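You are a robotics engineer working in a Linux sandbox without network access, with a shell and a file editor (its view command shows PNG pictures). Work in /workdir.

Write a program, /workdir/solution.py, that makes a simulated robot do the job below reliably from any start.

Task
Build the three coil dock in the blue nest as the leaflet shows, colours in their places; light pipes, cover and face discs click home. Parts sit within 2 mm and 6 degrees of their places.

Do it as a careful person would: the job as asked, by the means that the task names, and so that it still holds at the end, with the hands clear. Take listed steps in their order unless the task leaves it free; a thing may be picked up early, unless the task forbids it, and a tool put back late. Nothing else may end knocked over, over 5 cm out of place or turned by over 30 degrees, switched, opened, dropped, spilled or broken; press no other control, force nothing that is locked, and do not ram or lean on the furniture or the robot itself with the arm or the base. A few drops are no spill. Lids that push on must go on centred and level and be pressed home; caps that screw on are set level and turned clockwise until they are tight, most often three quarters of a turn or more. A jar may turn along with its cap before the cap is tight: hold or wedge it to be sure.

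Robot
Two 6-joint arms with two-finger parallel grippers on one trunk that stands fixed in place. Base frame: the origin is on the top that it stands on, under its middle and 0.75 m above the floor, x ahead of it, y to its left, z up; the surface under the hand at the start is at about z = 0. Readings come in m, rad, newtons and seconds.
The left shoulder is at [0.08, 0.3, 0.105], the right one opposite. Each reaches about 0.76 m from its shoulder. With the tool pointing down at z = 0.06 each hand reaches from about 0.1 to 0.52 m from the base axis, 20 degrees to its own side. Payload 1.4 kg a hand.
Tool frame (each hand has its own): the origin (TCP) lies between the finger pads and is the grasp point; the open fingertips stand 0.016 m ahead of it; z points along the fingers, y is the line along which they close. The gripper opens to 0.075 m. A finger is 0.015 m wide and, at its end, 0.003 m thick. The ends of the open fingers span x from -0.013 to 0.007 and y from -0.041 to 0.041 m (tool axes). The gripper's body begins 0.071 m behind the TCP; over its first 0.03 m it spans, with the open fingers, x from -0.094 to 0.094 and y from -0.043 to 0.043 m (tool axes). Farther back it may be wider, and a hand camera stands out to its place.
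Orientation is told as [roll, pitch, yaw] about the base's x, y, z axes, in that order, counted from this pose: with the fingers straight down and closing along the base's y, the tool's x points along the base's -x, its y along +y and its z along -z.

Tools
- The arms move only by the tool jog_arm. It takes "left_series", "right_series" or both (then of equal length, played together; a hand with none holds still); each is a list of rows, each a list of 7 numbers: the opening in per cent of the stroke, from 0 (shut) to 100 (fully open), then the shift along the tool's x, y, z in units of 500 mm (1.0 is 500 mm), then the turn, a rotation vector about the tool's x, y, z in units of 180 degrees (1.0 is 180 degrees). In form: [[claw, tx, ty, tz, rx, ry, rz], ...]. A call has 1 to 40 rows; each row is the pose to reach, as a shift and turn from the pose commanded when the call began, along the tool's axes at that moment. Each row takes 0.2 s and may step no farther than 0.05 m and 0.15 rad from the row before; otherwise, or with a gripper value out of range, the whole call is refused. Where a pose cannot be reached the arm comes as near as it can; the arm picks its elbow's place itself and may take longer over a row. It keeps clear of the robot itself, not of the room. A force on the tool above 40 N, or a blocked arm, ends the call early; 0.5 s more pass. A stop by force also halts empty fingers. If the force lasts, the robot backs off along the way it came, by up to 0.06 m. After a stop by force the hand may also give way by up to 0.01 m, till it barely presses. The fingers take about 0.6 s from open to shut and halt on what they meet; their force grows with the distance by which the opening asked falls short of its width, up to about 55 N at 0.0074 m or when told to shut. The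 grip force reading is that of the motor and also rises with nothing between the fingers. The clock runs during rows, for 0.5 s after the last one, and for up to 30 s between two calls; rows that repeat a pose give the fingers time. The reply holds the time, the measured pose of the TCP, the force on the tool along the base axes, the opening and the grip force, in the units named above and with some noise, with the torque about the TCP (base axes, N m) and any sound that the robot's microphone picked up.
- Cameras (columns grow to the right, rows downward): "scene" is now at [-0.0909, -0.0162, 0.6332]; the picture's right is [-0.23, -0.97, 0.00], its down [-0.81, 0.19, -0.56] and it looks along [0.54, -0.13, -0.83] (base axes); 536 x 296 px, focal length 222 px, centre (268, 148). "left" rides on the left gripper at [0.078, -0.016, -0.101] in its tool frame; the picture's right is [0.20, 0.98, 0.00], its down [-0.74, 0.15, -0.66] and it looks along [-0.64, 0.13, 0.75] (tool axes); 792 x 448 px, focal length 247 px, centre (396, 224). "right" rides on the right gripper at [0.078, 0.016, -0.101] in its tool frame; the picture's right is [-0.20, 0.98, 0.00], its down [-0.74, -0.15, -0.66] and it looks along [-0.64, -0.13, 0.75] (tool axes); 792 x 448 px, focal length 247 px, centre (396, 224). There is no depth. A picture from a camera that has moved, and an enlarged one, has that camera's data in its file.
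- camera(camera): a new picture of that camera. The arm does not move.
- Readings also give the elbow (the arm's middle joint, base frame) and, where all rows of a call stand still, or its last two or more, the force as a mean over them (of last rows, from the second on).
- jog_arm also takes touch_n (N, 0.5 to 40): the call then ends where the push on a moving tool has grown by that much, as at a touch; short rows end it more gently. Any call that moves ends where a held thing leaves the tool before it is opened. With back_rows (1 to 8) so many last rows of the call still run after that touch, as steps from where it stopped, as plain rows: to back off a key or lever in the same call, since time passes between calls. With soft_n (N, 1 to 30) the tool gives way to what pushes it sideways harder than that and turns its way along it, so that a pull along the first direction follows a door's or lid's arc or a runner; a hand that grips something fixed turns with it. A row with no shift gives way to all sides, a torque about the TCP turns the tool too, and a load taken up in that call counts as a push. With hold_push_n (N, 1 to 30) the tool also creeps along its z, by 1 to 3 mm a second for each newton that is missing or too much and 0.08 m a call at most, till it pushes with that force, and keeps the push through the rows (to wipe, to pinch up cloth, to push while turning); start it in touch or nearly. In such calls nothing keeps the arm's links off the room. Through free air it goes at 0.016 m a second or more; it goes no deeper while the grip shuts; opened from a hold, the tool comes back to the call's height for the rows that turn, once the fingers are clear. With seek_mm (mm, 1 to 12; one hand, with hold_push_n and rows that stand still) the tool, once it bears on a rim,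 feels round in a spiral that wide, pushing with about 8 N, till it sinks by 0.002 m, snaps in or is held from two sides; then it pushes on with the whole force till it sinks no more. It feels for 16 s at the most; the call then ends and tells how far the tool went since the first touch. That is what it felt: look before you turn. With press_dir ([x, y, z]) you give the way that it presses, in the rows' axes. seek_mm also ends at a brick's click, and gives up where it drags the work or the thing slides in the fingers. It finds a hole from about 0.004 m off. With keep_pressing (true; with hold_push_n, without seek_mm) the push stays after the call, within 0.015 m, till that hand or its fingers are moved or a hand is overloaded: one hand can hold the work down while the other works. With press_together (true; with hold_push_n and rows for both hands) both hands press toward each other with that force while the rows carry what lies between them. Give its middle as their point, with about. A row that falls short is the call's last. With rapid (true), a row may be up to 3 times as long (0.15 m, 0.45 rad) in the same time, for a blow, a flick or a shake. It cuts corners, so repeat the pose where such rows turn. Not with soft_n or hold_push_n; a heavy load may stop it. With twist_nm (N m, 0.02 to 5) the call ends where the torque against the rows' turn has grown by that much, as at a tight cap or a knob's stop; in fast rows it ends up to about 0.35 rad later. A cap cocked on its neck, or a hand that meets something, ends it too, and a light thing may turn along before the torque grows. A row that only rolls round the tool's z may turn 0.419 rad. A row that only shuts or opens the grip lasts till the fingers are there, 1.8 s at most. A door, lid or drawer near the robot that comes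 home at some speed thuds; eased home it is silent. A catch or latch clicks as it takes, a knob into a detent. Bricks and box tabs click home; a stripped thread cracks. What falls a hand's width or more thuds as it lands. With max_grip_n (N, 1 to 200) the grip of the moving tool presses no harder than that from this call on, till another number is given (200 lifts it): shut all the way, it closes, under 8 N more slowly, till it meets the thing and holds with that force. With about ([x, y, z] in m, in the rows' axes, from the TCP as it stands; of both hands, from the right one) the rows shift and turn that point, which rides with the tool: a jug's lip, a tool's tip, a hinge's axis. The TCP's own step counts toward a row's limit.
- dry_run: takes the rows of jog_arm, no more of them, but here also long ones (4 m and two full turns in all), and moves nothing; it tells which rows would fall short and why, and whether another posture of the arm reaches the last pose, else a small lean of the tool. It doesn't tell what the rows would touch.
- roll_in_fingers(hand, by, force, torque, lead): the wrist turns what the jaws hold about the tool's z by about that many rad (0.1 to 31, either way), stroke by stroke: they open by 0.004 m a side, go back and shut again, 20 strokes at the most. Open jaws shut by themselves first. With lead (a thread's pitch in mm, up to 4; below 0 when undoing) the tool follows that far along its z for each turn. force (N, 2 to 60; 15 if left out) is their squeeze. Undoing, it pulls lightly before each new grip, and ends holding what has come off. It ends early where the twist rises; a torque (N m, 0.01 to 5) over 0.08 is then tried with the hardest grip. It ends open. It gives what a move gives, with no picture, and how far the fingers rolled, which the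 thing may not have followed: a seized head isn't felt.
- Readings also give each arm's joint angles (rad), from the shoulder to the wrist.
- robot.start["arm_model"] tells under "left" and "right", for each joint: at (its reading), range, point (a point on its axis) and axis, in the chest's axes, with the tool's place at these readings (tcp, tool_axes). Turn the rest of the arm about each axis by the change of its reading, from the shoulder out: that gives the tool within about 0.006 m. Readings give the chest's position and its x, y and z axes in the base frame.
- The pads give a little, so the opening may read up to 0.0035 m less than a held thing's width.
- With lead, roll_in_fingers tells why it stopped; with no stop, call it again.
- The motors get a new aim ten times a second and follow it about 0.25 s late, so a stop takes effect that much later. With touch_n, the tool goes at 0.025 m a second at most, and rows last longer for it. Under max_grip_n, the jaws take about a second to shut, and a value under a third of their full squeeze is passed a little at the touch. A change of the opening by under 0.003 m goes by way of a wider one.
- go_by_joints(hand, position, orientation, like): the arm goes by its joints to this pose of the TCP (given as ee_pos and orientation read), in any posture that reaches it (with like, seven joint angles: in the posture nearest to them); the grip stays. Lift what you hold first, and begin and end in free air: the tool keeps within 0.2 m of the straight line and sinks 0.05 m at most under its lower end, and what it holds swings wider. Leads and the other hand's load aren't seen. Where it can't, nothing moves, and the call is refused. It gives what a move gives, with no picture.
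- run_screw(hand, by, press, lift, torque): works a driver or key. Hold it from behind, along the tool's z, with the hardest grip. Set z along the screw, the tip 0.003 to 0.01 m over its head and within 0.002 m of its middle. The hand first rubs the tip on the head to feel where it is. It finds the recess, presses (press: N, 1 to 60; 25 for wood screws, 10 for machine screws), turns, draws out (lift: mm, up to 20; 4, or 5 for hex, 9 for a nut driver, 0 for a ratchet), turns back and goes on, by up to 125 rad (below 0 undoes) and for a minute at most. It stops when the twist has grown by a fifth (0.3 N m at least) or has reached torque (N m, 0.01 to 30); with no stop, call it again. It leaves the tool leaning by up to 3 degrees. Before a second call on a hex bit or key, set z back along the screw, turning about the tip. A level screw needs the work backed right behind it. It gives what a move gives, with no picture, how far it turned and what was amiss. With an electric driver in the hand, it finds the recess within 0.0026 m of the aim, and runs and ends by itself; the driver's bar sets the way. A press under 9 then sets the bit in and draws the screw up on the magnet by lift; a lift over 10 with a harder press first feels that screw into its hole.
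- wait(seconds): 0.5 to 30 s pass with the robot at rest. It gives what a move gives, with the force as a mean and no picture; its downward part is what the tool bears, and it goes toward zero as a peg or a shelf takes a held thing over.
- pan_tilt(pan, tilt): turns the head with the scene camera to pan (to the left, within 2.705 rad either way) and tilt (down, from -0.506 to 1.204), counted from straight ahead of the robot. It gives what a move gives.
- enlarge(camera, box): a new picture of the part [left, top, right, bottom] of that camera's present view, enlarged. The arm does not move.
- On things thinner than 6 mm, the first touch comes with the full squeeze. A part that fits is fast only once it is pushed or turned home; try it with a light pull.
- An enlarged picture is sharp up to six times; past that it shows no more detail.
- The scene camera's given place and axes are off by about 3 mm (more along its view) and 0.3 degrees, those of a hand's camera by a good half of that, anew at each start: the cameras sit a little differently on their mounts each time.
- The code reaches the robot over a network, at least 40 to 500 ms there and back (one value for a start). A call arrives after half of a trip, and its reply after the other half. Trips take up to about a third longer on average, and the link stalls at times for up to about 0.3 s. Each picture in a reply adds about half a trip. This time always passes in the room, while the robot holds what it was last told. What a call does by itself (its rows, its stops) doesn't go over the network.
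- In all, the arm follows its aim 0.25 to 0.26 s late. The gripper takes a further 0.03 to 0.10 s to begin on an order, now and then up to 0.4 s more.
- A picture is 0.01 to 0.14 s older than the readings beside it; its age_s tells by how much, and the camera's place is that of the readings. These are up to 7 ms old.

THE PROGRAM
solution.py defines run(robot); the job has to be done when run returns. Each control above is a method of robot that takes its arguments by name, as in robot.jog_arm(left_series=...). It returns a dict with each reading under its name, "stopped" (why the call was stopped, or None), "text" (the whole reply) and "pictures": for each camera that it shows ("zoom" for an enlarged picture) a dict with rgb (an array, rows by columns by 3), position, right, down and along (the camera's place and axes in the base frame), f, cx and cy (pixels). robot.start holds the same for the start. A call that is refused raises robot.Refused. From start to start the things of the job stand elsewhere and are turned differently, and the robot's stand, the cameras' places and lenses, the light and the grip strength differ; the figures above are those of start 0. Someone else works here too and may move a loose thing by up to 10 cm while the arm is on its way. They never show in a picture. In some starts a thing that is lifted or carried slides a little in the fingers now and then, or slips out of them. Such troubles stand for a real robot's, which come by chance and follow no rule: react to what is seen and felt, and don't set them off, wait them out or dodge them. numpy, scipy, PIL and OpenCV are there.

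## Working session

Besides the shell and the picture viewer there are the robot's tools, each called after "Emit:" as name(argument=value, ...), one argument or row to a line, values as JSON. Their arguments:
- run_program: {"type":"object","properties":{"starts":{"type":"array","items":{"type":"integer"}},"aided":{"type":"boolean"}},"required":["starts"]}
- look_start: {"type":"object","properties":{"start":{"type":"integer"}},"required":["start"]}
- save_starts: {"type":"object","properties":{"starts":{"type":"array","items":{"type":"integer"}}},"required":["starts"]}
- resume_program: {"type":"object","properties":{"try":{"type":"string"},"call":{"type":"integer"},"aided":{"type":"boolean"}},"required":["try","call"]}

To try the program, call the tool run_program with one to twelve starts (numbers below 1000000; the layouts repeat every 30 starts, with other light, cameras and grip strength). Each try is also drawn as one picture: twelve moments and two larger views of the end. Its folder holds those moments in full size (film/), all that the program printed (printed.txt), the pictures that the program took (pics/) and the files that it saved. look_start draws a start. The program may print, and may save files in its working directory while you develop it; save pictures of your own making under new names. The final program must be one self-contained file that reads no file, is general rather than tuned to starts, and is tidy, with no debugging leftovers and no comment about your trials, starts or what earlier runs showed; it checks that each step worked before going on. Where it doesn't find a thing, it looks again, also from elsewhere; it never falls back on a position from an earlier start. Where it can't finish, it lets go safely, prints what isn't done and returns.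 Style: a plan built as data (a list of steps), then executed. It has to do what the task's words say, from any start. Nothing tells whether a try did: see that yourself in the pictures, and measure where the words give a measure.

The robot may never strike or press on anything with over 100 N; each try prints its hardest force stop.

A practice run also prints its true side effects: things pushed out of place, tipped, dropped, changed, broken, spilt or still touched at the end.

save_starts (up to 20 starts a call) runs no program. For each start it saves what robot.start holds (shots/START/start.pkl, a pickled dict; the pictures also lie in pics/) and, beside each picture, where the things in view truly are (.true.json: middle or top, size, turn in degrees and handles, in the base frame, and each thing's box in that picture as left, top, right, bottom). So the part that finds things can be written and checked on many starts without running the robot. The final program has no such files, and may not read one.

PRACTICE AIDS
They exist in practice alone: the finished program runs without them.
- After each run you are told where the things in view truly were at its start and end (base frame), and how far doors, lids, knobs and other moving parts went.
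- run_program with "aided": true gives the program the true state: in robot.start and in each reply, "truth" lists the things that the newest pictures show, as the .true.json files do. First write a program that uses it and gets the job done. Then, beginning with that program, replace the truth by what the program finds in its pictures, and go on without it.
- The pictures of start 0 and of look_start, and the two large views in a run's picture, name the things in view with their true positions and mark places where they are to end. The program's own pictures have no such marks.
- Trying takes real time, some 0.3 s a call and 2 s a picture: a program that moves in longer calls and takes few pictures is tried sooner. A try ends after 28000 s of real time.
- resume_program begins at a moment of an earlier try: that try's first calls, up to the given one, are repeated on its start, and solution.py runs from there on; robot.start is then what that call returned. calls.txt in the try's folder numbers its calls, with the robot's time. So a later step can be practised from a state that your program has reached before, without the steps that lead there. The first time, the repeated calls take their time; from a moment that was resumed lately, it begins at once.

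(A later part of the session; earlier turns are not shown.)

```bash
cd /workdir && cat src/22_chart.py src/25_parts.py src/27_plan.py
```

```text
# ---------------------------------------------------------------- finding things by their colours

class Paint:
    """Ranges of redness, blueness and brightness: logarithms of ratios, evened out by the bench."""
    BENCH = (-2.0, -0.27), (-0.14, 0.04), (-0.9, 0.8)
    BLUE = (-0.9, -0.1), (0.2, 1.0), (-0.8, 1.0)
    GREEN = (-1.4, -0.17), (-0.8, -0.15), (-0.9, 0.7)
    ORANGE = (0.28, 0.8), (-1.2, -0.27), (-0.7, 1.0)
    RED = (0.6, 1.6), (-0.35, 0.15), (-0.7, 0.8)
    YELLOW = (-0.05, 0.33), (-2.0, -0.5), (-0.2, 1.0)
    PINK = (0.14, 0.5), (-0.04, 0.25), (0.1, 1.1)
    WHITE = (-0.25, 0.16), (-0.17, 0.15), (0.33, 2.0)
    SNOW = (-0.25, 0.16), (-0.17, 0.15), (0.65, 2.0)
    GREY = (-0.22, 0.12), (-0.07, 0.2), (0.15, 0.85)
    SLATE = (-0.22, 0.14), (-0.06, 0.2), (-0.9, 0.35)
    GLASS = (-0.58, -0.1), (-0.025, 0.2), (-0.7, 1.1)
    BLACK = (-0.4, 0.25), (-0.2, 0.22), (-4.0, -0.15)


# At least that share of the points (millimetres) has the paint, or else lacks it.
Patch = namedtuple("Patch", "paint least points has", defaults=[True])


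def lacks(paint, least, points):
    return Patch(paint, least, points, False)


class Chart:
    """The bench as seen from one place, redrawn from straight above."""
    CELL = 1.5 * MM
    XS, YS = np.arange(-0.06, 0.8, CELL), np.arange(-0.87, 0.87, CELL)

    def __init__(self, pictures, camera):
        self.eye, self.masks = camera[:3, 3], {}
        colours = np.zeros((len(self.XS), len(self.YS), 3), np.float32)
        self.shown = np.zeros(colours.shape[:2], bool)
        across, along, _, origin = inverse(camera)[:3].T
        local = np.float32(self.XS[:, None, None] * across + origin) + np.float32(self.YS[:, None] * along)
        steep = np.linalg.norm(local, axis=2) < 2.4 * self.eye[2]
        for picture in pictures:
            pixels = picture.project(local)
            inside = picture.inside(pixels, 1) & steep
            colours[inside] = picture.colours(pixels, 0.6)[inside]
            self.shown |= inside
        red, green, blue = np.log(colours + 8).transpose(2, 0, 1)
        brightness = np.log(colours.mean(2) + 8)
        bench = self.shown & (red - green < -0.4) & (np.abs(blue - green + 0.06) < 0.13)
        cast, light = (np.median(tone[bench]) if bench.any() else 0 for tone in (blue - green + 0.06, brightness))
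        self.tones = red - green, blue - green - cast, brightness - light

    @classmethod
    def cells(cls, x, y):
        return tuple(np.rint((place - axis[0]) / cls.CELL).astype(int).clip(0, len(axis) - 1)
                     for place, axis in ((x, cls.XS), (y, cls.YS)))

    @classmethod
    def extent(cls, mask):
        """The least and the greatest x and y of the mask's broad parts."""
        rows, columns = np.nonzero(ndimage.binary_opening(mask, np.ones((15, 15))))
        return np.array([(axis[cells.min()], axis[cells.max()])
                         for axis, cells in ((cls.XS, rows), (cls.YS, columns))]).T

    def mask(self, paint):
        if paint not in self.masks:
            self.masks[paint] = self.shown & np.all([(low < tone) & (tone < high) for tone, (low, high)
                                                     in zip(self.tones, paint)], axis=0)
        return self.masks[paint]

    def shares(self, patch, spots, height):
        """For each spot (x, y, yaw), the share of the patch's points that look as they should."""
        x, y, z = (patch.points.T * MM).astype(np.float32)
        scale = self.eye[2] / (self.eye[2] - height - z)
        found = []
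        for some in np.array_split(spots.astype(np.float32), 1 + len(spots) * len(x) // 100000):
            cos, sin = np.cos(some[:, 2:]), np.sin(some[:, 2:])
            places = some[:, :1] + cos * x - sin * y, some[:, 1:2] + sin * x + cos * y
            cells = self.cells(*(eye + scale * (place - eye) for place, eye in zip(places, self.eye)))
            found.append((self.shown[cells] & (self.mask(patch.paint)[cells] == patch.has)).mean(1))
        return np.concatenate(found)

    def matches(self, patches, spots, height):
        """The spots at which all the patches match, with a score as a fourth column."""
        scores = np.zeros(len(spots))
        for patch in patches:
            shares = self.shares(patch, spots, height)
            good = shares >= patch.least
            spots, scores = spots[good], (scores + shares)[good]
        return np.c_[spots, scores]

    def search(self, patches, period, height):
        """Poses in which the patches match, best first. The first patch is round the middle."""
        size = max(np.abs(patch.points[:, :2]).max() for patch in patches) * MM
        step = np.clip(size / 50, self.CELL, 4 * MM)
        grid = np.stack(np.meshgrid(np.arange(0, 0.72, step), np.arange(-0.8, 0.8, step), 0), -1)
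        middles = self.matches(patches[:1], grid.reshape(-1, 3), height)[:, :3]
        found = np.vstack([self.matches(patches[1:], middles + yaw * UP, height)
                           for yaw in np.arange(0, period or 1e-3, 2 * step / size)])
        spots, scores = found[:, :3], found[:, 3]
        while len(spots):
            best = spots[np.argmax(scores)]
            off = np.c_[spots[:, :2] - best[:2], wrapped(spots[:, 2] - best[2], period or 1)]
            apart = np.hypot(off[:, 0], off[:, 1])
            near = (apart < 0.7 * size) & (np.abs(off[:, 2]) < 1)
            x, y, yaw = best + off[near & (apart < 10 * MM) & (scores > scores.max() - 0.05)].mean(0)
            yield level(x, y, height, yaw)
            spots, scores = spots[~near], scores[~near]


# ---------------------------------------------------------------- drawings of the parts

POSTS, SOCKETS, FAN_PLACE = (-72, 2, 76), (-35, 39, 113), -114
NEST_TOP = 10.2


def leaflet_point(across, up):
    return np.array([0.5 * up, across, 0.866 * up])


def leaflet_shape():
    s = Shape()
    corners = [leaflet_point(*corner) for corner in ((-213, 0), (213, 0), (213, 304), (-213, 304))]
    for k in range(4):
        s.line(corners[k - 1], corners[k], corners[k - 2] - corners[k - 1], BRIGHT, 10)
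    s.hull(corners + [(200, -213, 0), (200, 213, 0)])
    return s


def nest_shape():
    s = Shape()
    s.frame(-155, 155, -44.8, 44.8, 10, BLUE, pitch=5)
    s.box(-155, 155, -44.8, 44.8, 0, 10)
    s.frame(-154.1, -142.9, -28, 28, 11.1, ORANGE)
    for a in (-1, 1):
        ridges = [(*sorted((a * 136.9, a * 141.4)), -20, 20)]
        for b in (-1, 1):
            s.ring(a * 147, b * 37, 11.5, 3.8, BRIGHT, 16)
            ridges.append((*sorted((a * 78, a * 122)), *sorted((b * 30.7, b * 35.3))))
        for ridge in ridges:
            s.frame(*ridge, 14.1, pitch=5)
            s.box(*ridge, 10, 14.1)
    return s


def floor_shape():
    s = Shape()
    s.frame(-135, 135, -29.3, 29.3, 2.4, DARK, pitch=5, shows=INSIDE)
    s.frame(-135, 135, -29.2, 29.2, 0.1, DARK, pitch=5, shows=OUTSIDE)
    s.box(-135, 135, -29.2, 29.2, 0, 2.4)
    s.frame(-129.7, 129.7, -24.8, 24.8, 8.2, pitch=8)
    s.box(-129.7, 129.7, -24.8, 24.8, 2, 8.2)
    s.frame(-129.2, -106, -22, 22, 11.6, ORANGE)
    s.box(-129.2, -106, -22, 22, 2, 11.6)
    for x in (-100, *SOCKETS):
        s.frame(x - 1.8, x + 1.8, -19.7, 19.7, 11.7, pitch=4)
        s.box(x - 1.8, x + 1.8, -19.7, 19.7, 2, 11.7)
    for x in POSTS:
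        s.ring(x, 0, 11.6, 7.8)
        s.drum(x, 0, 7.8, 2, 11.6)
        s.shaft(x, 0, 3.8, 11.6, 30.4)
        s.ring(x, 0, 30.4, 3.8, count=16)
        s.ring(x, 0, 32, 2.3, count=12)
    return s


def board_shape():
    s = Shape()
    s.frame(-130, 130, -24.3, 24.3, 1.6, GREEN, pitch=5)
    s.box(-130, 130, -24.3, 24.3, 0, 1.6)
    for x in POSTS:
        s.ring(x, 0, 1.6, 4.5, -GREEN, 16)
    for x in SOCKETS:
        s.ring(x, 0, 7.7, 7.2, shows=INSIDE)
        s.ring(x, 0, 7.7, 5.15, count=16)
        s.ring(x, 0, 1.6, 7.2, -GREEN)
        s.drum(x, 0, 7.2, 1.6, 7.7)
        for a in (-1, 1):
            s.frame(x + a * 6.5 - 3, x + a * 6.5 + 3, -a * 17 - 3, -a * 17 + 3, 2.4, -GREEN, 2)
    for half, tint in ((15.7, BRIGHT), (13.2, DARK)):
        s.frame(FAN_PLACE - half, FAN_PLACE + half, -half, half, 5, tint, corner=2)
    s.box(FAN_PLACE - 15.7, FAN_PLACE + 15.7, -15.7, 15.7, 1.6, 5)
    return s


def fan_shape():
    s = Shape()
    for half, z, tint, pitch, shows in ((12.92, 13.05, DARK, 1.5, INSIDE), (12.64, 0.36, DARK, 1.5, OUTSIDE),
                                        (11.12, 13.4, ANY, 2, OUTSIDE)):
        s.frame(-half, half, -half, half, z, tint, pitch, 2, shows)
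    s.ring(0, 0, 12.7, 4.56, ORANGE, 32)
    s.box(-12.6, 12.6, -12.6, 12.6, 0.4, 12.7)
    return s


def pipe_shape():
    s = Shape()
    s.shaft(0, 0, 4.95, 0.7, 21.9, PALE, 14)
    s.ring(0, 0, 0.7, 4.95, PALE, 36)
    s.ring(0, 0, 21.9, 4.95, count=36)
    s.ring(0, 0, 24.1, 3.3, count=20)
    return s


def sink_shape():
    s = Shape()
    s.ring(0, 0, 10, 4.35, count=36)
    s.drum(0, 0, 11, 0, 10)
    for k in range(20):
        spin = turn_z(k * np.pi / 10)
        for a in (-1, 1):
            s.line(spin @ (12, a * 1.2, 10), spin @ (16.6, a * 0.75, 10), spin @ (0, -a, 0), PALE, 1.6)
        s.line(spin @ (17, -0.4, 10), spin @ (17, 0.4, 10), spin @ (-1, 0, 0), PALE)
    return s


def disc_shape(radius, bottom, top, tint=ANY, bore=0.0):
    s = Shape()
    s.ring(0, 0, top, radius, tint, 56, INSIDE)
    s.ring(0, 0, bottom, radius, tint, 56, OUTSIDE)
    s.drum(0, 0, radius, bottom, top, bore)
    if bore:
        s.ring(0, 0, top, bore, count=20, shows=OUTSIDE)
    return s


def coil_shape(radius):
    s = disc_shape(radius, 0.1, 4, bore=4.35)
    s.ring(0, 0, 4, radius - 3.1, count=40)
    s.ring(0, 0, 4, 8.1)
    return s


def cover_shape():
    s = Shape()
    s.frame(-135, 135, -29, 29, 33, BRIGHT, pitch=5)
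    s.frame(-135, 135, -29, 29, 0, BRIGHT, pitch=5)
    holes = [(x, 22.7) for x in POSTS] + [(x, 6) for x in SOCKETS]
    s.box(-135, 135, -29, 29, 30, 33, holes)
    for a in (-1, 1):
        s.box(*sorted((a * 131, a * 135)), -29, 29, 0, 31)
        s.box(-135, 135, *sorted((a * 25, a * 29)), 0, 31)
    for x, radius in holes:
        s.ring(x, 0, 33, radius, DARK, 8 + int(1.4 * radius))
    for y in range(-15, 16, 5):
        s.frame(-126, -102, y - 1.1, y + 1.1, 33, DARK, pitch=6)
    return s


def face_shape(black):
    """A black disc shows only its outline, which must be told from the edge of its shadow."""
    s, shows = Shape(), INSIDE if black else ALWAYS
    s.ring(0, 0, 11, 24.85, ANY, 48, shows)
    s.ring(0, 0, 9.75, 26, ANY, 56, shows)
    s.ring(0, 0, 5.2, 26, PALE if black else ANY, 56, OUTSIDE)
    s.drum(0, 0, 24.85, 9, 11)
    s.shaft(0, 0, 26, 5.2, 9.75, count=3)
    return s


def finger_outline(half):
    """The edges of both fingers as their own camera sees them, half open by so many millimetres."""
    s = Shape()
    for a in (-1, 1):
        s.line((-7, a * half, 11.7), (-12.1, a * half, 6.9), (0, 0, -1), DARK, 1.2)
        s.line((-13.6, a * half, 5.4), (-36.2, a * half, -27), (1, 0, 0), DARK, 2)
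        s.line((6, a * (half + 3), 11), (6, a * (half + 7.4), -13.4), (0, -a, 0), DARK, 1.5)
        s.line((6, a * (half + 7.4), -13.4), (6, a * (half + 21.8), -48), (0, -a, 0), DARK, 2)
    return s


def finger_solids(half):
    s = Shape()
    s.box(-94, 12, -60, 60, -100, -66)
    for a in (-1, 1):
        tip = [(7, 14, 3.2), (-6, 14, 3.2), (-13, 7, 4)]
        waist = [(7, -13.4, 7.6), (-27, -13.4, 7.6)]
        root = [(8, -66, 29), (-64, -66, 29)]
        for corners in (tip + waist, waist + root):
            s.hull([(x, a * (half + y), z) for x, z, thick in corners for y in (0, thick)])
    return s


# ---------------------------------------------------------------- the parts and the plan

@dataclass(frozen=True)
class Grip:
    """Where the fingers take a part (millimetres), and at what yaws: any, or else those given.

    A flat part on the bench is taken with the fingertips pushed down on the bench. A slender one may
    be taken with the hand rolled to one side (degrees); the closing fingers then tip it into line.
    """
    width: float
    tips: float
    top: float
    x: float = 0.0
    yaws: tuple = ()
    push: float = 0.0
    roll: float = 0.0

    @property
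    def middle(self):
        return np.array([self.x, 0, (max(self.tips, 0) + self.top) / 2]) * MM


@dataclass(frozen=True, eq=False)
class Kind:
    """A sort of thing: half its length and width, and its height, in millimetres.

    Period is the turn that maps it onto itself, zero for round parts. It may lie on a rack of the
    height shelf. Its best grip comes first. Its guides begin at the height entry above its place;
    it is let go at drop. A part that clicks home has spots (along x) on which it may be pressed.
    """
    name: str
    shape: Shape
    looks: tuple
    size: tuple
    period: float = 0.0
    grips: tuple = ()
    entry: float = 0.0
    drop: float = 0.0
    shelf: float = 0.0
    spots: tuple = ()
    squeeze: float = 20.0

    @property
    def long(self):
        return self.size[0] > 100


def circles(z, *radii):
    return np.vstack([circle(radius, z, 10) for radius in radii])


def border(length, width, z):
    return np.vstack([lattice(np.linspace(-length, length, 9), (-width, width), [z]),
                      lattice((-length, length), np.linspace(-width, width, 7), [z])])


def coil(colour, paint, radius):
    looks = (Patch(paint, 0.5, circles(4, 6.2)), Patch(Paint.ORANGE, 0.6, circles(4, radius / 2 + 2.5)),
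             Patch(paint, 0.3, circles(4, radius - 1.5)))
    grips = Grip(2 * radius, -1.5, 4), Grip(2 * radius, 0.3, 4, push=3)
    return Kind(colour + " coil", coil_shape(radius), looks, (radius, radius, 4), 0, grips,
                entry=6.3, drop=2, shelf=15)


def face(colour, paint):
    looks = (Patch(paint, 1, circle(2, 11, 3)), Patch(paint, 0.95, circles(11, 4, 7, 12, 22)),
             lacks(paint, 0.7, circles(8, 33)))
    return Kind(colour + " face disc", face_shape(paint is Paint.BLACK), looks, (26, 26, 11), 0,
                (Grip(52, 4.7, 8),), entry=6, spots=(0,))


WHOLE = 2 * np.pi
ACROSS, ALONG = (0, 180), (90, 270)
LEAFLET = Kind("leaflet", leaflet_shape(), (
    Patch(Paint.WHITE, 0.6, np.array([leaflet_point(y, 8) for y in range(-20, 21, 10)])),
    lacks(Paint.WHITE, 0.6, lattice([-12], range(-200, 201, 50), [0])),
    Patch(Paint.WHITE, 0.7, np.array([leaflet_point(*p) for p in lattice(range(-208, 209, 52), (8, 50, 100))])),
    lacks(Paint.WHITE, 0.6, np.array([leaflet_point(*p) for p in lattice((-226, 226), (10, 40, 70, 100))]))),
    (200, 213, 263), WHOLE)
NEST = Kind("nest", nest_shape(), (
    Patch(Paint.BLUE, 0.1, circles(10, 40)),
    Patch(Paint.BLUE, 0.5, border(134, 40, 10)),
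    lacks(Paint.BLUE, 0.8, border(162, 52, 8)),
    Patch(Paint.BLUE, 0.6, lattice([148], range(-25, 26, 10), [10]))),
    (155, 45, 14), WHOLE)
FLOOR = Kind("floor", floor_shape(), (
    Patch(Paint.SLATE, 0.5, circles(8, 15)),
    Patch(Paint.ORANGE, 0.5, lattice((-123, -112), (-15, 0, 15), [11.6])),
    Patch(Paint.SLATE, 0.6, lattice((-90, -55, -15, 20, 58, 95, 125), (-19, 19), [8])),
    lacks(Paint.SLATE, 0.4, border(143, 37, 3))),
    (135, 29, 32), WHOLE, (Grip(7.8, 16, 30, x=2),), entry=4, shelf=7, squeeze=40)
BOARD = Kind("board", board_shape(), (
    Patch(Paint.GREEN, 0.6, circles(1.6, 14)),
    Patch(Paint.BLACK, 0.3, np.vstack([circle(6, 7.7, 4, x) for x in SOCKETS])),
    Patch(Paint.GREEN, 0.55, border(122, 18, 1.6)),
    lacks(Paint.GREEN, 0.8, border(137, 31, 1.6)),
    Patch(Paint.WHITE, 0, border(14.5, 14.5, 5) + (FAN_PLACE, 0, 0))),
    (130, 24.5, 8), WHOLE, (Grip(49, -5, 1.6, yaws=ACROSS), Grip(14.4, 3.2, 7.7, x=-35)),
    entry=20, shelf=14)
FAN = Kind("fan", fan_shape(), (
    Patch(Paint.ORANGE, 0.7, circle(1.5, 12.5, 4)),
    Patch(Paint.BLACK, 0.7, border(10, 10, 13)),
    lacks(Paint.BLACK, 0.25, border(16, 16, 8))),
    (13, 13, 13), WHOLE / 4, (Grip(26, 6.5, 13, yaws=ACROSS + ALONG),), entry=4.5, squeeze=35)
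PIPE = Kind("light pipe", pipe_shape(), (
    Patch(Paint.WHITE, 0.75, circle(1.7, 24, 4)),
    Patch(Paint.GLASS, 0.6, lattice([0], [0], range(4, 15, 2))),
    lacks(Paint.WHITE, 0.5, circles(24, 8.5)),
    Patch(Paint.BENCH, 0.25, circles(24, 10, 14))),
    (5, 5, 24), 0, (Grip(10, 10, 22), Grip(10, 16, 22), *(Grip(10, 14, 22, roll=roll) for roll in (22, -22))),
    entry=6.1, spots=(0,), squeeze=35)
SINK = Kind("heat sink", sink_shape(), (
    Patch(Paint.WHITE, 0.8, circles(10, 8)),
    lacks(Paint.WHITE, 0.5, circle(1, 10, 4)),
    lacks(Paint.WHITE, 0.6, circles(8, 23))),
    (17, 17, 10), 0, (Grip(34, 3, 10),), entry=18.3)
FERRITE = Kind("ferrite", disc_shape(21.9, 0.2, 1.8, bore=4.35), (
    Patch(Paint.BLACK, 0.9, circles(2, 10)),
    Patch(Paint.BLACK, 0.9, circles(2, 18)),
    lacks(Paint.BLACK, 0.7, circles(2, 26))),
    (22, 22, 2), 0, (Grip(44, -4, 2), Grip(44, 0.3, 2, push=3)), entry=8.3, shelf=15.3)
COVER = Kind("cover", cover_shape(), (
    Patch(Paint.WHITE, 0.4, circles(33, 26)),
    lacks(Paint.WHITE, 0.8, lattice(POSTS, (-10, 10), [33])),
    Patch(Paint.WHITE, 0.8, lattice((-97, -35, 39, 105, 125), (-22, -14, 14, 22), [33])),
    lacks(Paint.SNOW, 0, lattice((-120, -114, -108), range(-15, 16, 5), [33])),
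    lacks(Paint.WHITE, 0.3, border(142, 36, 33))),
    (135, 29, 33), WHOLE, (Grip(58, 16, 33, yaws=ACROSS), *(Grip(28.6, 25, 33, x, ALONG) for x in SOCKETS[:2])),
    entry=11, spots=(-114, 127), squeeze=35)
COILS = coil("blue", Paint.BLUE, 21.4), coil("yellow", Paint.YELLOW, 18), coil("red", Paint.RED, 14.35)
FACES = face("black", Paint.BLACK), face("grey", Paint.GREY), face("pink", Paint.PINK)

# A step puts a part x along the dock from its middle, and z above the nest's plate (millimetres).
Step = namedtuple("Step", "kind x z")
PLAN = [
    Step(FLOOR, 0, 0),
    Step(BOARD, 0, 12.1),
    Step(FAN, FAN_PLACE, 13.7),
    *(Step(PIPE, x, 13.7) for x in SOCKETS),
    *(Step(SINK, x, 13.7) for x in POSTS),
    *(Step(FERRITE, x, 23.7) for x in POSTS),
    *(Step(kind, x, 25.7) for kind, x in zip(COILS, POSTS)),
    Step(COVER, 0, 3),
    *(Step(kind, x, 31) for kind, x in zip(FACES, POSTS)),
]
```

```bash
cd /workdir && cat src/30_arm.py src/40_belief.py src/50_robot.py
```

```text
# ---------------------------------------------------------------- the arms' kinematics

HANDS = ("left", "right")
SIDE = {"left": 1, "right": -1}
TOOL_DOWN = np.diag([-1.0, 1.0, -1.0])
UPPER_ARM, FOREARM, FOREARM_BEND, WRIST = 0.264, 0.2522, 0.2402, 0.074
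WRIST_TO_TOOL = np.array([0.044, 0.0, 0.1664])
JOINT_LOW = np.array([-2.583, -1.535, 0.035, -1.535, 0.035, -2.059])
JOINT_HIGH = np.array([3.019, 2.059, 3.054, 1.535, 3.106, 2.059])


def column(hand):
    return np.array([0.06, 0.3 * SIDE[hand], 0.105])


def linkage(hand, q):
    """The tool's pose, and each joint's axis and a point on it."""
    side = SIDE[hand]
    forearm = FOREARM * np.array([-np.sin(FOREARM_BEND), 0, np.cos(FOREARM_BEND)])
    chain = [(column(hand), (0, 0, -side), q[0]), ((0.02, 0, 0), (0, 1, 0), q[1]),
             ((0, 0, UPPER_ARM), (0, 1, 0), q[2]), (forearm, (0, 1, 0), q[3] - np.pi),
             ((0, 0, -WRIST), (side, 0, 0), q[4] - np.pi / 2), ((0, 0, 0), (0, 0, side), q[5])]
    frame, axes, points = np.eye(4), [], []
    for offset, axis, angle in chain:
        frame = frame @ pose(turn(angle * np.array(axis, float)), offset)
        axes.append(frame[:3, :3] @ axis)
        points.append(frame[:3, 3])
    return frame @ pose(TOOL_DOWN) @ pose(None, WRIST_TO_TOOL), np.array(axes), np.array(points)


def forward(hand, q):
    return linkage(hand, q)[0]


def joints_for(hand, tool):
    """Joint angles for a tool pose, elbow up; None if the arm is too short."""
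    side, rotation = SIDE[hand], tool[:3, :3]
    wrist = tool[:3, 3] - rotation @ WRIST_TO_TOOL - column(hand)
    bearing = np.arctan2(wrist[1], wrist[0])
    local = turn_z(-bearing) @ rotation
    swing, pitch = np.arcsin(local[1, 2]), np.arctan2(-local[0, 2], -local[2, 2])
    roll = yaw_of((turn_y(pitch) @ turn_x(swing) @ TOOL_DOWN).T @ local)
    out = np.hypot(wrist[0], wrist[1]) - 0.02 + WRIST * np.sin(pitch)
    rise = wrist[2] + WRIST * np.cos(pitch)
    cosine = (out ** 2 + rise ** 2 - UPPER_ARM ** 2 - FOREARM ** 2) / (2 * UPPER_ARM * FOREARM)
    if abs(cosine) > 1:
        return None
    bend = np.arccos(cosine)
    shoulder = np.arctan2(out, rise) - np.arctan2(FOREARM * np.sin(bend), UPPER_ARM + FOREARM * cosine)
    elbow = bend + FOREARM_BEND
    return np.array([-side * bearing, shoulder, elbow, pitch + np.pi - shoulder - elbow,
                     np.pi / 2 + side * swing, -side * roll])


def read_pose(reply, hand):
    rotation = Rotation.from_euler("xyz", reply[hand + "_orientation"]).as_matrix()
    return pose(rotation @ TOOL_DOWN, reply[hand + "_ee_pos"])



# ---------------------------------------------------------------- what is known, and how well

class Belief:
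    """A Kalman filter over the errors of the arms, of the head and of the things' poses.

    Terms are (item, matrix) pairs: the sum of each item's error times its matrix.
    """

    def __init__(self):
        self.slots, self.spread = {}, np.zeros((0, 0))

    def matrix(self, terms, rows=6):
        out = np.zeros((rows, len(self.spread)))
        for item, matrix in terms:
            out[:, self.slots[item]] += matrix
        return out

    def spread_of(self, terms):
        matrix = self.matrix(terms)
        return matrix @ self.spread @ matrix.T

    def renew(self, item, spread, terms=()):
        """From now on the item's error is the terms, and a fresh error of that spread."""
        if item not in self.slots:
            self.slots[item] = slice(len(self.spread), len(self.spread) + len(spread))
            self.spread = np.pad(self.spread, (0, len(spread)))
        slot, matrix = self.slots[item], self.matrix(terms, len(spread))
        shared = matrix @ self.spread
        self.spread[slot], self.spread[:, slot] = shared, shared.T
        self.spread[slot, slot] = shared @ matrix.T + spread

    def forget(self, item):
        gone = np.arange(len(self.spread))[self.slots.pop(item)]
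        self.spread = np.delete(np.delete(self.spread, gone, 0), gone, 1)
        for other, slot in self.slots.items():
            if slot.start > gone[0]:
                self.slots[other] = slice(slot.start - len(gone), slot.stop - len(gone))

    def loosen(self, item, spread):
        self.renew(item, spread, [(item, np.eye(len(spread)))])

    def learn(self, terms, spread, fit):
        """Takes in a fit of what the terms stand for, made with that spread as its prior."""
        gain = np.linalg.solve(spread, self.matrix(terms) @ self.spread).T
        left = np.linalg.inv(np.linalg.inv(spread) + fit.information)
        self.spread -= gain @ (spread - left) @ gain.T
        self.spread = (self.spread + self.spread.T) / 2
        step = gain @ fit.step
        for item, slot in self.slots.items():
            item.correct(step[slot])


class Thing:
    """Something on the bench. While an arm holds it, its pose is in that tool's frame."""

    def __init__(self, kind, where):
        self.kind, self.shape, self.pose, self.holder = kind, kind.shape, where, None

    @property
    def place(self):
        return self.holder.tool @ self.pose if self.holder else self.pose

    def correct(self, step):
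        self.pose = moved(self.pose, step)


def twin(where, near, period):
    """The pose that looks like where, given the period, and is turned most like near."""
    off = yaw_of(inverse(where) @ near)
    return where @ level(0, 0, 0, off - wrapped(off, period) if period else off)


# ---------------------------------------------------------------- the robot

STROKE = 0.075
JOINT_STIFFNESS = np.array([190.0, 260.0, 215.0, 20.0, 20.0, 10.0])
JOINT_FRICTION = np.array([4.0, 3.5, 5.0, 6.5, 4.0, 6.0]) * 1e-3
JOINT_ERROR = np.array([17.0, 17.0, 17.0, 28.0, 33.0, 35.0]) * 1e-3
POSTURE_ERROR = np.array([3.0, 3.5, 3.0, 3.5, 3.5, 3.5]) * 1e-3
SHOULDER_SAG, COLUMN_PLAY = 0.014, 0.002


class Link:
    """Calls the robot, keeps its newest readings, and counts the parts that it has heard click home."""

    def __init__(self, robot):
        self.robot, self.reading, self.calls, self.clicks = robot, robot.start, 0, 0

    def call(self, control, **arguments):
        try:
            reply = getattr(self.robot, control)(**arguments)
        except self.robot.Refused as refusal:
            raise Trouble(f"{control} was refused: {refusal}") from refusal
        self.calls += 1
        if "left_ee_pos" in reply:
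            self.reading = reply
        for line in reply["text"].splitlines():
            if line.startswith("heard"):
                self.clicks += line.count("snap") - line.count("pop")
        return reply


class Eye:
    """A camera. Its pose is known up to errors that the belief estimates."""

    def __init__(self, link, name):
        self.link, self.name = link, name
        self.lens = Picture(link.reading["pictures"][name])

    def enlarge(self, middle, zoom):
        half = self.lens.size / zoom / 2
        middle = np.clip(middle, half, self.lens.size - half)
        box = np.rint(np.r_[middle - half, middle + half]).astype(int).tolist()
        return Picture(self.link.call("enlarge", camera=self.name, box=box)["pictures"]["zoom"])

    def picture(self, points=None):
        """The whole view, or the sharpest picture that shows the points."""
        if points is not None:
            pixels = np.clip(self.lens.project(apply(inverse(self.camera), points)), 0, self.lens.size)
            zoom = min(6.0, *(self.lens.size / (np.ptp(pixels, axis=0) + 4)))
            if zoom > 1.1:
                return self.enlarge((pixels.min(0) + pixels.max(0)) / 2, zoom)
        return Picture(self.link.call("camera", camera=self.name)["pictures"][self.name])

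    def tiles(self, points):
        """Enlarged pictures that together show all the points in view."""
        zoom = int(np.ceil(650 / self.lens.f))
        pixels = self.lens.project(apply(inverse(self.camera), points))
        cells = np.unique((pixels[self.lens.inside(pixels)] * zoom / self.lens.size).astype(int), axis=0)
        return [self.enlarge((cell + 0.5) * self.lens.size / zoom, 0.95 * zoom) for cell in cells]


class Head(Eye):
    def __init__(self, link, belief):
        super().__init__(link, "scene")
        self.belief, self.error, self.told = belief, np.eye(4), self.lens.pose
        belief.renew(self, spread_of(0.4 * DEG, 0.4 * DEG, 4 * MM, 6 * MM))

    @property
    def camera(self):
        return self.told @ self.error

    def correct(self, step):
        self.error = moved(self.error, step)

    def pull(self, place):
        return -carry_steps(inverse(self.camera) @ place)

    def turn_to(self, pan, tilt):
        self.link.call("pan_tilt", pan=float(pan), tilt=float(tilt))
        self.told = self.picture().pose
        self.belief.loosen(self, spread_of(0.1 * DEG, 0.1 * DEG, 0.5 * MM, 0.5 * MM))


class Arm(Eye):
    """An arm and its hand's camera. Poses and joint angles are the true ones, as far as known."""

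    def __init__(self, link, belief, hand):
        super().__init__(link, hand)
        self.belief, self.held, self.grip = belief, None, None
        self.calibrated = self.oriented = self.short = self.slipped = False
        self.aim, self.aim_known = read_pose(link.reading, hand), False
        self.mount = inverse(self.aim) @ self.lens.pose
        self.opening = STROKE
        self.errors, self.play = np.zeros((2, 6)), 0.0
        self.errors[0, 1] = SHOULDER_SAG
        self.friction, self.bias = JOINT_FRICTION.copy(), np.zeros(6)
        belief.renew(self, np.diag(np.r_[JOINT_ERROR, POSTURE_ERROR] ** 2))

    def read(self, what):
        return self.link.reading[f"{self.name}_{what}"]

    @property
    def motors(self):
        angles = joints_for(self.name, read_pose(self.link.reading, self.name))
        return np.delete(self.read("joint angles"), 2) if angles is None else angles

    @property
    def offsets(self):
        return self.errors.sum(0) + np.r_[self.play, np.zeros(5)]

    @property
    def joints(self):
        return self.motors + self.offsets

    @property
    def tool(self):
        return forward(self.name, self.joints)

    @property
    def camera(self):
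        return self.tool @ self.mount

    def correct(self, step):
        self.errors += step.reshape(2, 6)

    def pull(self, place):
        """How the errors of this arm change the pose in which it sees something at that place."""
        _, axes, points = linkage(self.name, self.joints)
        back = place[:3, :3].T
        return -np.tile(np.vstack([back @ axes.T, back @ np.cross(axes, place[:3, 3] - points).T]), 2)

    def calibrate(self):
        """Finds how the camera sits on the hand from the outline of the open fingers."""
        self.set_opening(STROKE)
        guess = inverse(self.mount)
        carry = carry_steps(guess)
        spread = carry @ spread_of(0.17 * DEG, 0.17 * DEG, 1.7 * MM, 1.7 * MM) @ carry.T
        outline = finger_outline(self.read("gripper_width") / 2 / MM)
        fit = Fitter([self.enlarge(self.lens.centre, 2.2)], outline).refine(guess, spread, 2 * MM)
        if fit.support > 0.7:
            self.mount, self.calibrated = inverse(fit.pose), True
        return self.calibrated

    def send(self, aims, **options):
        """Commands poses in the frame of the readings, one row each."""
        for first in range(0, len(aims), 40):
            steps = [step_between(self.aim, aim) for aim in aims[first:first + 40]]
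            rows = [[100 * self.opening / STROKE, *(step[3:] / 0.5), *(step[:3] / np.pi)]
                    for step in steps]
            reply = self.link.call("jog_arm", **{self.name + "_series": np.array(rows).tolist()},
                                   **options)
            self.aim = aims[first + len(rows) - 1]
            self.short, self.slipped = "out of reach" in reply["text"], "left the tool" in reply["text"]
            if reply["stopped"] or self.short:
                self.aim, self.aim_known = read_pose(reply, self.name), False
                break
        return reply

    def set_opening(self, opening, **options):
        self.opening = min(opening, STROKE)
        return self.send([self.aim] * 2, **options)

    def closed_on(self, grip):
        off = self.read("gripper_width") / MM - 0.975 * grip.width + 0.5
        return abs(off) < 1.7 + 0.025 * grip.width and not self.slipped

    def renew_aim(self):
        """After a stop the commanded pose is unknown; in free air it can be set afresh."""
        if not self.aim_known:
            angles = Rotation.from_matrix(self.aim[:3, :3] @ TOOL_DOWN).as_euler("xyz")
            with suppress(Trouble):
                self.link.call("go_by_joints", hand=self.name, position=self.aim[:3, 3].tolist(),
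                               orientation=angles.tolist())
                self.aim_known = True

    def follow(self, path, push=0.0, free=True, **options):
        """Moves through joint angles, a row each, leading each joint by its friction.

        The last rows build up a push (newtons, downward) at the tool's point.
        """
        before, motors = self.joints, self.motors
        path = np.array(path)
        ways, aims, play = np.zeros(6), [], self.play
        for here, there in zip([before, *path], path):
            ways = np.where(np.abs(there - here) > 1e-4, np.sign(there - here), ways)
            ways[np.abs(there - before) < 4e-4] = 0
            play = -ways[0] * COLUMN_PLAY if ways[0] else play
            lead = self.bias + ways * self.friction
            aims.append(there - self.errors.sum(0) - np.r_[play, np.zeros(5)] + lead)
        tool, axes, points = linkage(self.name, path[-1])
        bend = -push * np.cross(axes, tool[:3, 3] - points)[:, 2] / JOINT_STIFFNESS
        aims += [aims[-1] + share * bend for share in ((0.4, 0.8, 1, 1, 1) if push else (0,))]
        reply = self.send([forward(self.name, np.clip(aim, JOINT_LOW, JOINT_HIGH)) for aim in aims],
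                          **options)
        turned = self.motors - motors
        self.play = np.clip(self.play - turned[0], -COLUMN_PLAY, COLUMN_PLAY)
        if ways[0] and abs(turned[0]) > 4 * COLUMN_PLAY:
            self.play = play
        self.drift(turned)
        if reply["stopped"]:
            raise Trouble(f"the {self.name} arm was stopped: {reply['stopped']}")
        if free and self.aim_known:
            miss = np.where((ways != 0) & (turned * ways > 1e-3), aims[-1] - self.motors - lead, 0)
            miss = miss.clip(-0.01, 0.01)
            self.bias += 0.2 * miss
            self.friction = np.clip(self.friction + 0.2 * ways * miss, 0.5 * JOINT_FRICTION,
                                    3 * JOINT_FRICTION)
        return reply

    def drift(self, turned):
        """The errors that go with the posture fade as the arm moves, and new ones come."""
        keep = np.exp(-np.linalg.norm(turned[1:]) / 0.6)
        fresh = POSTURE_ERROR ** 2 * (1 - keep ** 2) + 0.3e-3 ** 2
        fresh[0] += min(abs(turned[0]), 0.7 * COLUMN_PLAY) ** 2
        self.errors[1] *= keep
        self.belief.renew(self, np.diag(np.r_[np.zeros(6), fresh]),
                          [(self, np.diag(np.repeat([1, keep], 6)))])

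    def line(self, goal, pace=8 * MM, **options):
        """Takes the tool straight to a pose, at so much a row, slowing toward the end."""
        start = self.tool
        step = step_between(start, goal)
        rows = 1 + int(1.4 * max(np.linalg.norm(step[3:]) / pace, np.linalg.norm(step[:3]) / 0.06))
        shares = np.sin(np.pi / 2 * np.arange(1, rows + 2) / (rows + 1))
        path = [joints_for(self.name, moved(start, share * step)) for share in shares]
        if any(joints is None for joints in path):
            raise Trouble("a straight move is out of reach")
        return self.follow(path, **options)

    def travel(self, corners):
        """Goes through free air by way of joint angles, speeding up and slowing down gently."""
        corners = np.array([self.joints, *corners])
        lengths = np.abs(np.diff(corners, axis=0)) / (0.05, 0.05, 0.06, 0.08, 0.08, 0.1)
        along = np.r_[0, np.cumsum(np.linalg.norm(lengths, axis=1) + 1e-6)]
        rows = 3 + int(1.3 * along[-1])
        times = np.arange(1, rows + 1) / rows
        spots = along[-1] * (times - 0.3 * np.sin(WHOLE * times) / WHOLE)
        self.renew_aim()
        self.follow(np.array([np.interp(spots, along, angles) for angles in corners.T]).T)
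        if self.short and np.abs(self.joints - corners[-1]).max() > 0.05:
            raise Trouble(f"the {self.name} arm fell short on its way")
        self.renew_aim()

    def rise(self, height):
        """Lifts the tool, as far toward that height as the arm can."""
        for share in (1, 0.7, 0.4):
            goal = drawn_back(self.tool, share * height)
            joints = joints_for(self.name, goal)
            if joints is not None and (JOINT_LOW < joints).all() and (joints < JOINT_HIGH).all():
                self.line(goal, 5 * MM)
                return
```

```bash
cd /workdir && cat src/60_room.py
```

```text
# ---------------------------------------------------------------- keeping clear of things

SPARE, CLUTTER = 5 * MM, 28 * MM
UPRIGHT = np.radians([0, 8, -8, 15, -15, 22, -22])
PITCHES = np.r_[UPRIGHT, np.radians([30, -30, 35, 40, -38, 45, -45, -50, -55])]
PARKED = np.array([0.0, -0.7, 1.55, 0.6, np.pi / 2, 1.4])
PAD = np.array([(x, 0, z) for x in np.linspace(-10.5, 5, 32) for z in np.linspace(-6, 16.5, 46)])
FINGER_BALLS = np.array([(x, y, z, radius) for z, y, radius, xs in (
    (14.8, 1.5, 1.7, (-9, -5, -1, 3.5)), (10, 2, 2.4, (-10, -5.5, -1, 4)), (3, 2.5, 3.5, (-13, -5, 3)),
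    (-6, 3, 4.5, (-19, -9, 2)), (-16, 4.5, 6, (-24, -12, 1)), (-30, 7.5, 9, (-32, -17, -2)),
    (-50, 12, 14, (-42, -24, -6))) for x in xs])
BODY_BALLS = np.array([(x, y, -88, 24) for x in (-72, -44, -14) for y in (-34, 0, 34)]
                      + [(-44, 0, -125, 36), (-44, 0, -166, 40), (15, 0, -122, 14), (45, 0, -112, 18)])

# The robot keeps these balls of its left hand, whatever the opening, out of rods (ends, radius) round
# its own base, the other arm and the mast. For the right hand the rods are mirrored.
GUARDED = np.array([(x, side * y, z, radius) for side in (-1, 1) for x, y, z, radius in (
    (6, 42, -1, -1), (-20, 39, -9, 4), (2, 47, -27, 4), (-2, 52, -53, 9), (-48, 31, -60, 30),
    (-85, 53, -64, 7), (-69, 22, -102, 29), (-44, 21, -118, 38), (82, 20, -144, 16))]) * MM
GUARDS = np.array([(60, 228, 37, 60, 372, 37, 50), (60, -228, 37, 60, -372, 37, 72),
                   (80, -300, 105, -90, -300, 307, 76), (3, 0, 0, 3, 0, 35, 57),
                   (35, 0, 20, -75, 0, 300, 30)]) * MM

Carry = namedtuple("Carry", "cost thing arm grip grasp source target")


def cheapest(carries):
    return min(filter(None, carries), key=lambda carry: carry.cost, default=None)


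def above(frame, height):
    return frame @ level(0, 0, height)


def hover_of(thing, grip):
    """How far above its grasp the hand first stops to look at a part."""
    return (thing.kind.size[2] - grip.tips + 22) * MM


def grasp_pose(grip, yaw, pitch):
    """The tool's pose in a part's frame, leaning about the line along which the fingers close."""
    rotation = turn_y(-pitch) @ TOOL_DOWN
    pad = PAD @ rotation.T
    rise = grip.tips - pad[:, 2].min()
    touching = (pad[:, 2] + rise <= grip.top) & (pad[:, 2] + rise >= 0)
    return level(grip.x * MM, 0, 0, yaw) @ pose(rotation, np.r_[-pad[touching, 0].mean(), 0, rise] * MM)


def rolled(grasp, grip, sign=1):
    """The grasp with the grip's roll: about the tool's x, through the middle of the grip."""
    pivot = pose(None, grip.middle)
    return pivot @ pose(turn(sign * grip.roll * DEG * grasp[:3, 0])) @ inverse(pivot) @ grasp


def hand_balls(arm, opening):
    """Balls (x, y, z, radius) that fill the hand, in the tool's frame: the fingers come first."""
    finger = FINGER_BALLS * MM + (0, opening / 2, 0, 0)
    return np.vstack([finger, finger * (1, -1, 1, 1), BODY_BALLS * MM, np.r_[arm.mount[:3, 3], 15 * MM]])


def part_balls(kind, where):
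    """Points on the underside and the top of a part."""
    length, width, height = np.array(kind.size) * MM
    xs, ys = np.linspace(-length, length, 3 + int(length / 0.012)), np.linspace(-width, width, 3)
    points = [(x, y, z) for x in xs for y in ys for z in (0, height)]
    return np.c_[apply(where, points), np.zeros(len(points))]


def placed_balls(where, balls):
    return np.c_[apply(where, balls[:, :3]), balls[:, 3]]


def arm_balls(hand, joints):
    """The tool's pose, and balls that fill the upper arm (the first five), forearm and wrist."""
    tool, axes, points = linkage(hand, joints)
    shares = np.linspace(0, 1, 5)[:, None]
    middles = np.vstack([points[1] + shares * (points[2] - points[1]),
                         points[2] + shares[1:] * (points[3] - points[2]),
                         points[4] + 0.045 * SIDE[hand] * axes[4]])
    return tool, np.c_[middles, [0.042] * 4 + [0.06] + [0.045] * 4 + [0.04]]


def ball_gap(a, b):
    return (np.linalg.norm(a[:, None, :3] - b[:, :3], axis=2) - a[:, 3:] - b[:, 3]).min()


def guard_gap(arm, joints):
    """How far the hand is from where the robot would refuse to take it, for fear of meeting itself."""
    tool, _, points = linkage(arm.name, joints - arm.errors[0])
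    rods = np.vstack([GUARDS * SIDE[arm.name] ** np.array([0, 1, 0, 0, 1, 0, 0]),
                      np.r_[points[1], points[2], 54 * MM]])
    offsets, spans = apply(tool, GUARDED[:, :3])[:, None] - rods[:, :3], rods[:, 3:6] - rods[:, :3]
    shares = ((offsets * spans).sum(2) / (spans ** 2).sum(1)).clip(0, 1)
    return (np.linalg.norm(offsets - shares[..., None] * spans, axis=2) - rods[:, 6] - GUARDED[:, 3:]).min()


def robot_stand():
    s = Shape()
    s.drum(0, 0, 60, 0, 40)
    s.drum(0, 0, 25, 0, 700)
    for y in (-300, 300):
        s.drum(60, y, 42, 0, 90)
        s.box(15, 95, y - 102, y + 102, 0, 5)
    return s


class Room:
    """Plans grasps and ways that keep an arm, and what it holds, clear of everything else."""

    def __init__(self, arms, things):
        self.arms, self.things = arms, things
        self.fixtures, self.spurned = [(robot_stand(), np.eye(4))], []

    def fence(self, low, high):
        """Keeps the arms over the bench: there may be walls beside it and machines behind it."""
        s, (_, right), (far, left) = Shape(), low / MM, high / MM
        s.box(far - 20, 2000, -2000, 2000, 0, 2000)
        s.box(-2000, 2000, -2000, right - 70, 0, 2000)
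        s.box(-2000, 2000, left + 70, 2000, 0, 2000)
        self.fixtures[1:] = [(s, np.eye(4))]

    def gaps(self, balls, ignore=(), ground=0.0):
        """How far each ball stays from the ground and from all that is known to lie on the bench."""
        gap = balls[:, 2] - ground
        lying = [(t.shape, t.pose) for t in self.things if not t.holder and t not in ignore]
        for shape, where in self.fixtures + lying:
            local = apply(inverse(where), balls[:, :3])
            outside = np.maximum(shape.bounds[0] - local, local - shape.bounds[1]).max(1)
            near = outside < balls[:, 3] + 0.04
            if near.any():
                gap[near] = np.minimum(gap[near], shape.distances(local[near]))
        return gap - balls[:, 3]

    def body_gap(self, arm, path, carried, ignore=(), ground=0.0):
        """The least gap of the arm's links and of balls that its tool carries, along a path."""
        least, moving = np.inf, []
        for joints in path:
            tool, links = arm_balls(arm.name, joints)
            balls = placed_balls(tool, carried)
            least = min(least, ball_gap(balls, links[:5]) + 4 * MM, guard_gap(arm, joints) + 4 * MM)
            moving += [balls, links[3:]]
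        moving = np.vstack(moving)
        for other in self.arms:
            if other is not arm:
                least = min(least, ball_gap(moving, arm_balls(other.name, PARKED)[1]))
        return min(least, self.gaps(moving, ignore, ground).min())

    @staticmethod
    def reach(arm, tool, margin=0.04):
        """Joint angles for a tool pose, if it is well within reach."""
        joints = joints_for(arm.name, tool)
        if joints is None or joints[2] < FOREARM_BEND + 8 * margin:
            return None
        if np.linalg.norm(apply(tool, -WRIST_TO_TOOL)[:2] - column(arm.name)[:2]) < 0.05:
            return None
        motors = joints - arm.errors[0]
        return joints if (np.minimum(motors - JOINT_LOW, JOINT_HIGH - motors) > margin).all() else None

    def raised(self, arm, joints, height, outward):
        """The arm with its tool so much higher and farther out, leaning outward if it must. Or None."""
        tool, axes, _ = linkage(arm.name, joints)
        position = tool[:3, 3] + height * UP + outward * np.cross(axes[1], UP)
        for lean in np.arange(0, 0.9, 0.05):
            if (found := self.reach(arm, pose(turn(-lean * axes[1]) @ tool[:3, :3], position), 0.02)) is not None:
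                return found
        return None

    def way(self, arm, goal):
        """Corners of a way to the goal's joint angles: up, over, and down. None if there is no way."""
        start, carried = arm.joints, hand_balls(arm, arm.opening)
        if arm.held:
            carried = np.vstack([hand_balls(arm, arm.read("gripper_width")),
                                 part_balls(arm.held.kind, arm.held.pose)])

        def gap(a, b, ground=CLUTTER):
            count = 2 + int(np.abs(b - a).max() / 0.04)
            return self.body_gap(arm, np.linspace(a, b, count), carried, ground=ground)

        def lifts(joints):
            """Higher and higher postures near these joint angles that come no nearer to anything."""
            found, least = [joints], min(gap(joints, joints, 0) - 2 * MM, 10 * MM)
            for height in (0.02, 0.04, 0.07, 0.11):
                higher = (self.raised(arm, joints, height, slant * height) for slant in (0, 0.5, 1, 2, -0.5))
                found.append(next((up for up in higher if up is not None and gap(joints, up, 0) > least), found[-1]))
            return found

        def lowered(legs):
            """A part is carried low, so that it does not fall far if it slips."""
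            spots = [legs[0]]
            for a, b in zip(legs, legs[1:]):
                spots += list(np.linspace(a, b, 2 + int(np.abs(b - a).max() / 0.25))[1:])
            for drop, k in itertools.product((0.04, 0.02, 0.02, 0.01, 0.005), range(1, len(spots) - 1)):
                low = self.raised(arm, spots[k], -drop, 0)
                if low is not None and min(gap(spots[k - 1], low), gap(low, spots[k + 1])) > 15 * MM:
                    spots[k] = low
            return spots

        ups, downs, random = lifts(start), lifts(goal), np.random.default_rng(0)
        for margin in (15 * MM, 7 * MM, 2 * MM):
            starts = [i for i, up in enumerate(ups) if gap(up, up) > margin]
            ends = [j for j, down in enumerate(downs) if gap(down, down) > margin]
            pairs = [(ups[i], downs[j]) for i, j in sorted(itertools.product(starts, ends), key=sum)]
            detours = (self.detour(arm, *random.choice(pairs), random, boldness)
                       for boldness in np.linspace(0.3, 1.8, 150) if pairs)
            for legs in itertools.chain(pairs, filter(None, detours)):
                if all(gap(a, b) > margin for a, b in zip(legs, legs[1:])):
                    return [*(lowered(legs) if arm.held else legs), goal]
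        return None

    def detour(self, arm, start, goal, random, boldness):
        """A way by two more postures, higher up and mostly drawn in toward the arm's column. Or None."""
        outward, rise, corners = random.uniform(-0.2, 0.08) * boldness, random.uniform(0, 0.1) * boldness, []
        for share in np.sort(random.uniform(-0.2, 1.2, 2).clip(0, 1)):
            joints = start + share * (goal - start)
            joints[5] = start[5] + random.uniform(-0.3, 1.3) * (goal[5] - start[5])
            corners.append(self.raised(arm, joints, rise, outward))
        return None if any(corner is None for corner in corners) else [start, *corners, goal]

    def lookout(self, arm, point):
        """A tool pose from which the hand's camera sees a point well, or None."""
        options = []
        for yaw, pitch, distance, aside in itertools.product(np.arange(0, WHOLE, 15 * DEG), np.arange(-0.4, 0.7, 0.2),
                                                             (0.27, 0.33, 0.4), (0, -0.6, 0.6)):
            tool = pose(turn_z(yaw) @ turn_y(-pitch) @ TOOL_DOWN)
            ray = np.array([aside, -0.37, 1])
            tool[:3, 3] = point - apply(tool @ arm.mount, distance * ray / np.linalg.norm(ray))
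            if (joints := self.reach(arm, tool, 0.08)) is not None:
                options.append((abs(pitch) + 4 * distance + abs(aside) + 0.4 * abs(joints[5]), joints))
        for _, joints in sorted(options, key=lambda option: option[0]):
            tool, links = arm_balls(arm.name, joints)
            if (not Balls(links[:9]).hides(point[None], apply(tool, arm.mount[:3, 3]))[0]
                    and self.body_gap(arm, [joints], hand_balls(arm, STROKE)) > 0.025):
                return tool
        return None

    def stance_cost(self, arm, thing, frame, grip, grasp, rise):
        """How awkward it is to have the hand at a part in that frame, and up to rise above it.

        A stance that was spurned, since something went wrong in it, costs more.
        """
        tools = [drawn_back(frame @ grasp, height) for height in (0, rise / 3, rise)]
        path = [self.reach(arm, tool, margin) for tool, margin in zip(tools, (0.04, 0.03, 0.015))]
        if any(joints is None for joints in path):
            return np.inf
        fingers, body = np.split(hand_balls(arm, grip.width * MM + 2 * SPARE), [2 * len(FINGER_BALLS)])
        finger_gap = self.gaps(np.vstack([placed_balls(tool, fingers) for tool in tools]), [thing]).min()
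        body_gap = self.body_gap(arm, path, body, [thing])
        if not thing.holder:
            body_gap = min(body_gap, (thing.shape.distances(apply(grasp, body[:, :3])) - body[:, 3]).min())
        if finger_gap < -0.5 * MM or body_gap < 4 * MM:
            return np.inf
        slack = np.minimum(path - JOINT_LOW, JOINT_HIGH - path).min()
        stretch = min(path[0][2], path[-1][2]) - FOREARM_BEND
        spurns = sum(np.abs(step_between(tools[0], tool) / (0.5, 0.5, 0.5, 0.03, 0.02, 0.07)).max() < 1
                     for tool in self.spurned)
        return (2 * np.exp(-finger_gap / (2 * MM)) + 2 * np.exp(-body_gap / (10 * MM)) + 2 * spurns ** 2
                + 0.5 * np.exp(-slack / 0.08) + 3 * np.exp(-stretch / 0.3) + 0.05 * abs(path[0][5]))

    def carry(self, thing, source, target, rise, pitches=UPRIGHT, yaw_step=15):
        """The handiest way for one arm to take a part from one frame to another, or None."""
        best = None
        for pitch, grip, arm in itertools.product(pitches, thing.kind.grips, self.arms):
            base = 3 * thing.kind.grips.index(grip) + 2.5 * (pitch / 0.5) ** 2
            if best and base >= best.cost:
                continue
            yaws = np.radians(grip.yaws or range(0, 360, yaw_step))
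            grasps = [grasp_pose(grip, yaw, pitch) for yaw in yaws]
            takes = [self.stance_cost(arm, thing, source, grip, rolled(g, grip), hover_of(thing, grip))
                     for g in grasps]
            if min(takes) == np.inf:
                continue
            puts = [self.stance_cost(arm, thing, target, grip, g, rise) for g in grasps]
            for i, j in itertools.product(range(len(yaws)), repeat=2):
                cost, period = base + takes[i] + puts[j], thing.kind.period
                alike = not period or abs(wrapped(yaws[j] - yaws[i], period)) < 0.01
                if alike and cost < (best.cost if best else np.inf):
                    best = Carry(cost, thing, arm, grip, rolled(grasps[i], grip), source,
                                 target @ level(0, 0, 0, yaws[j] - yaws[i]))
        return best
```

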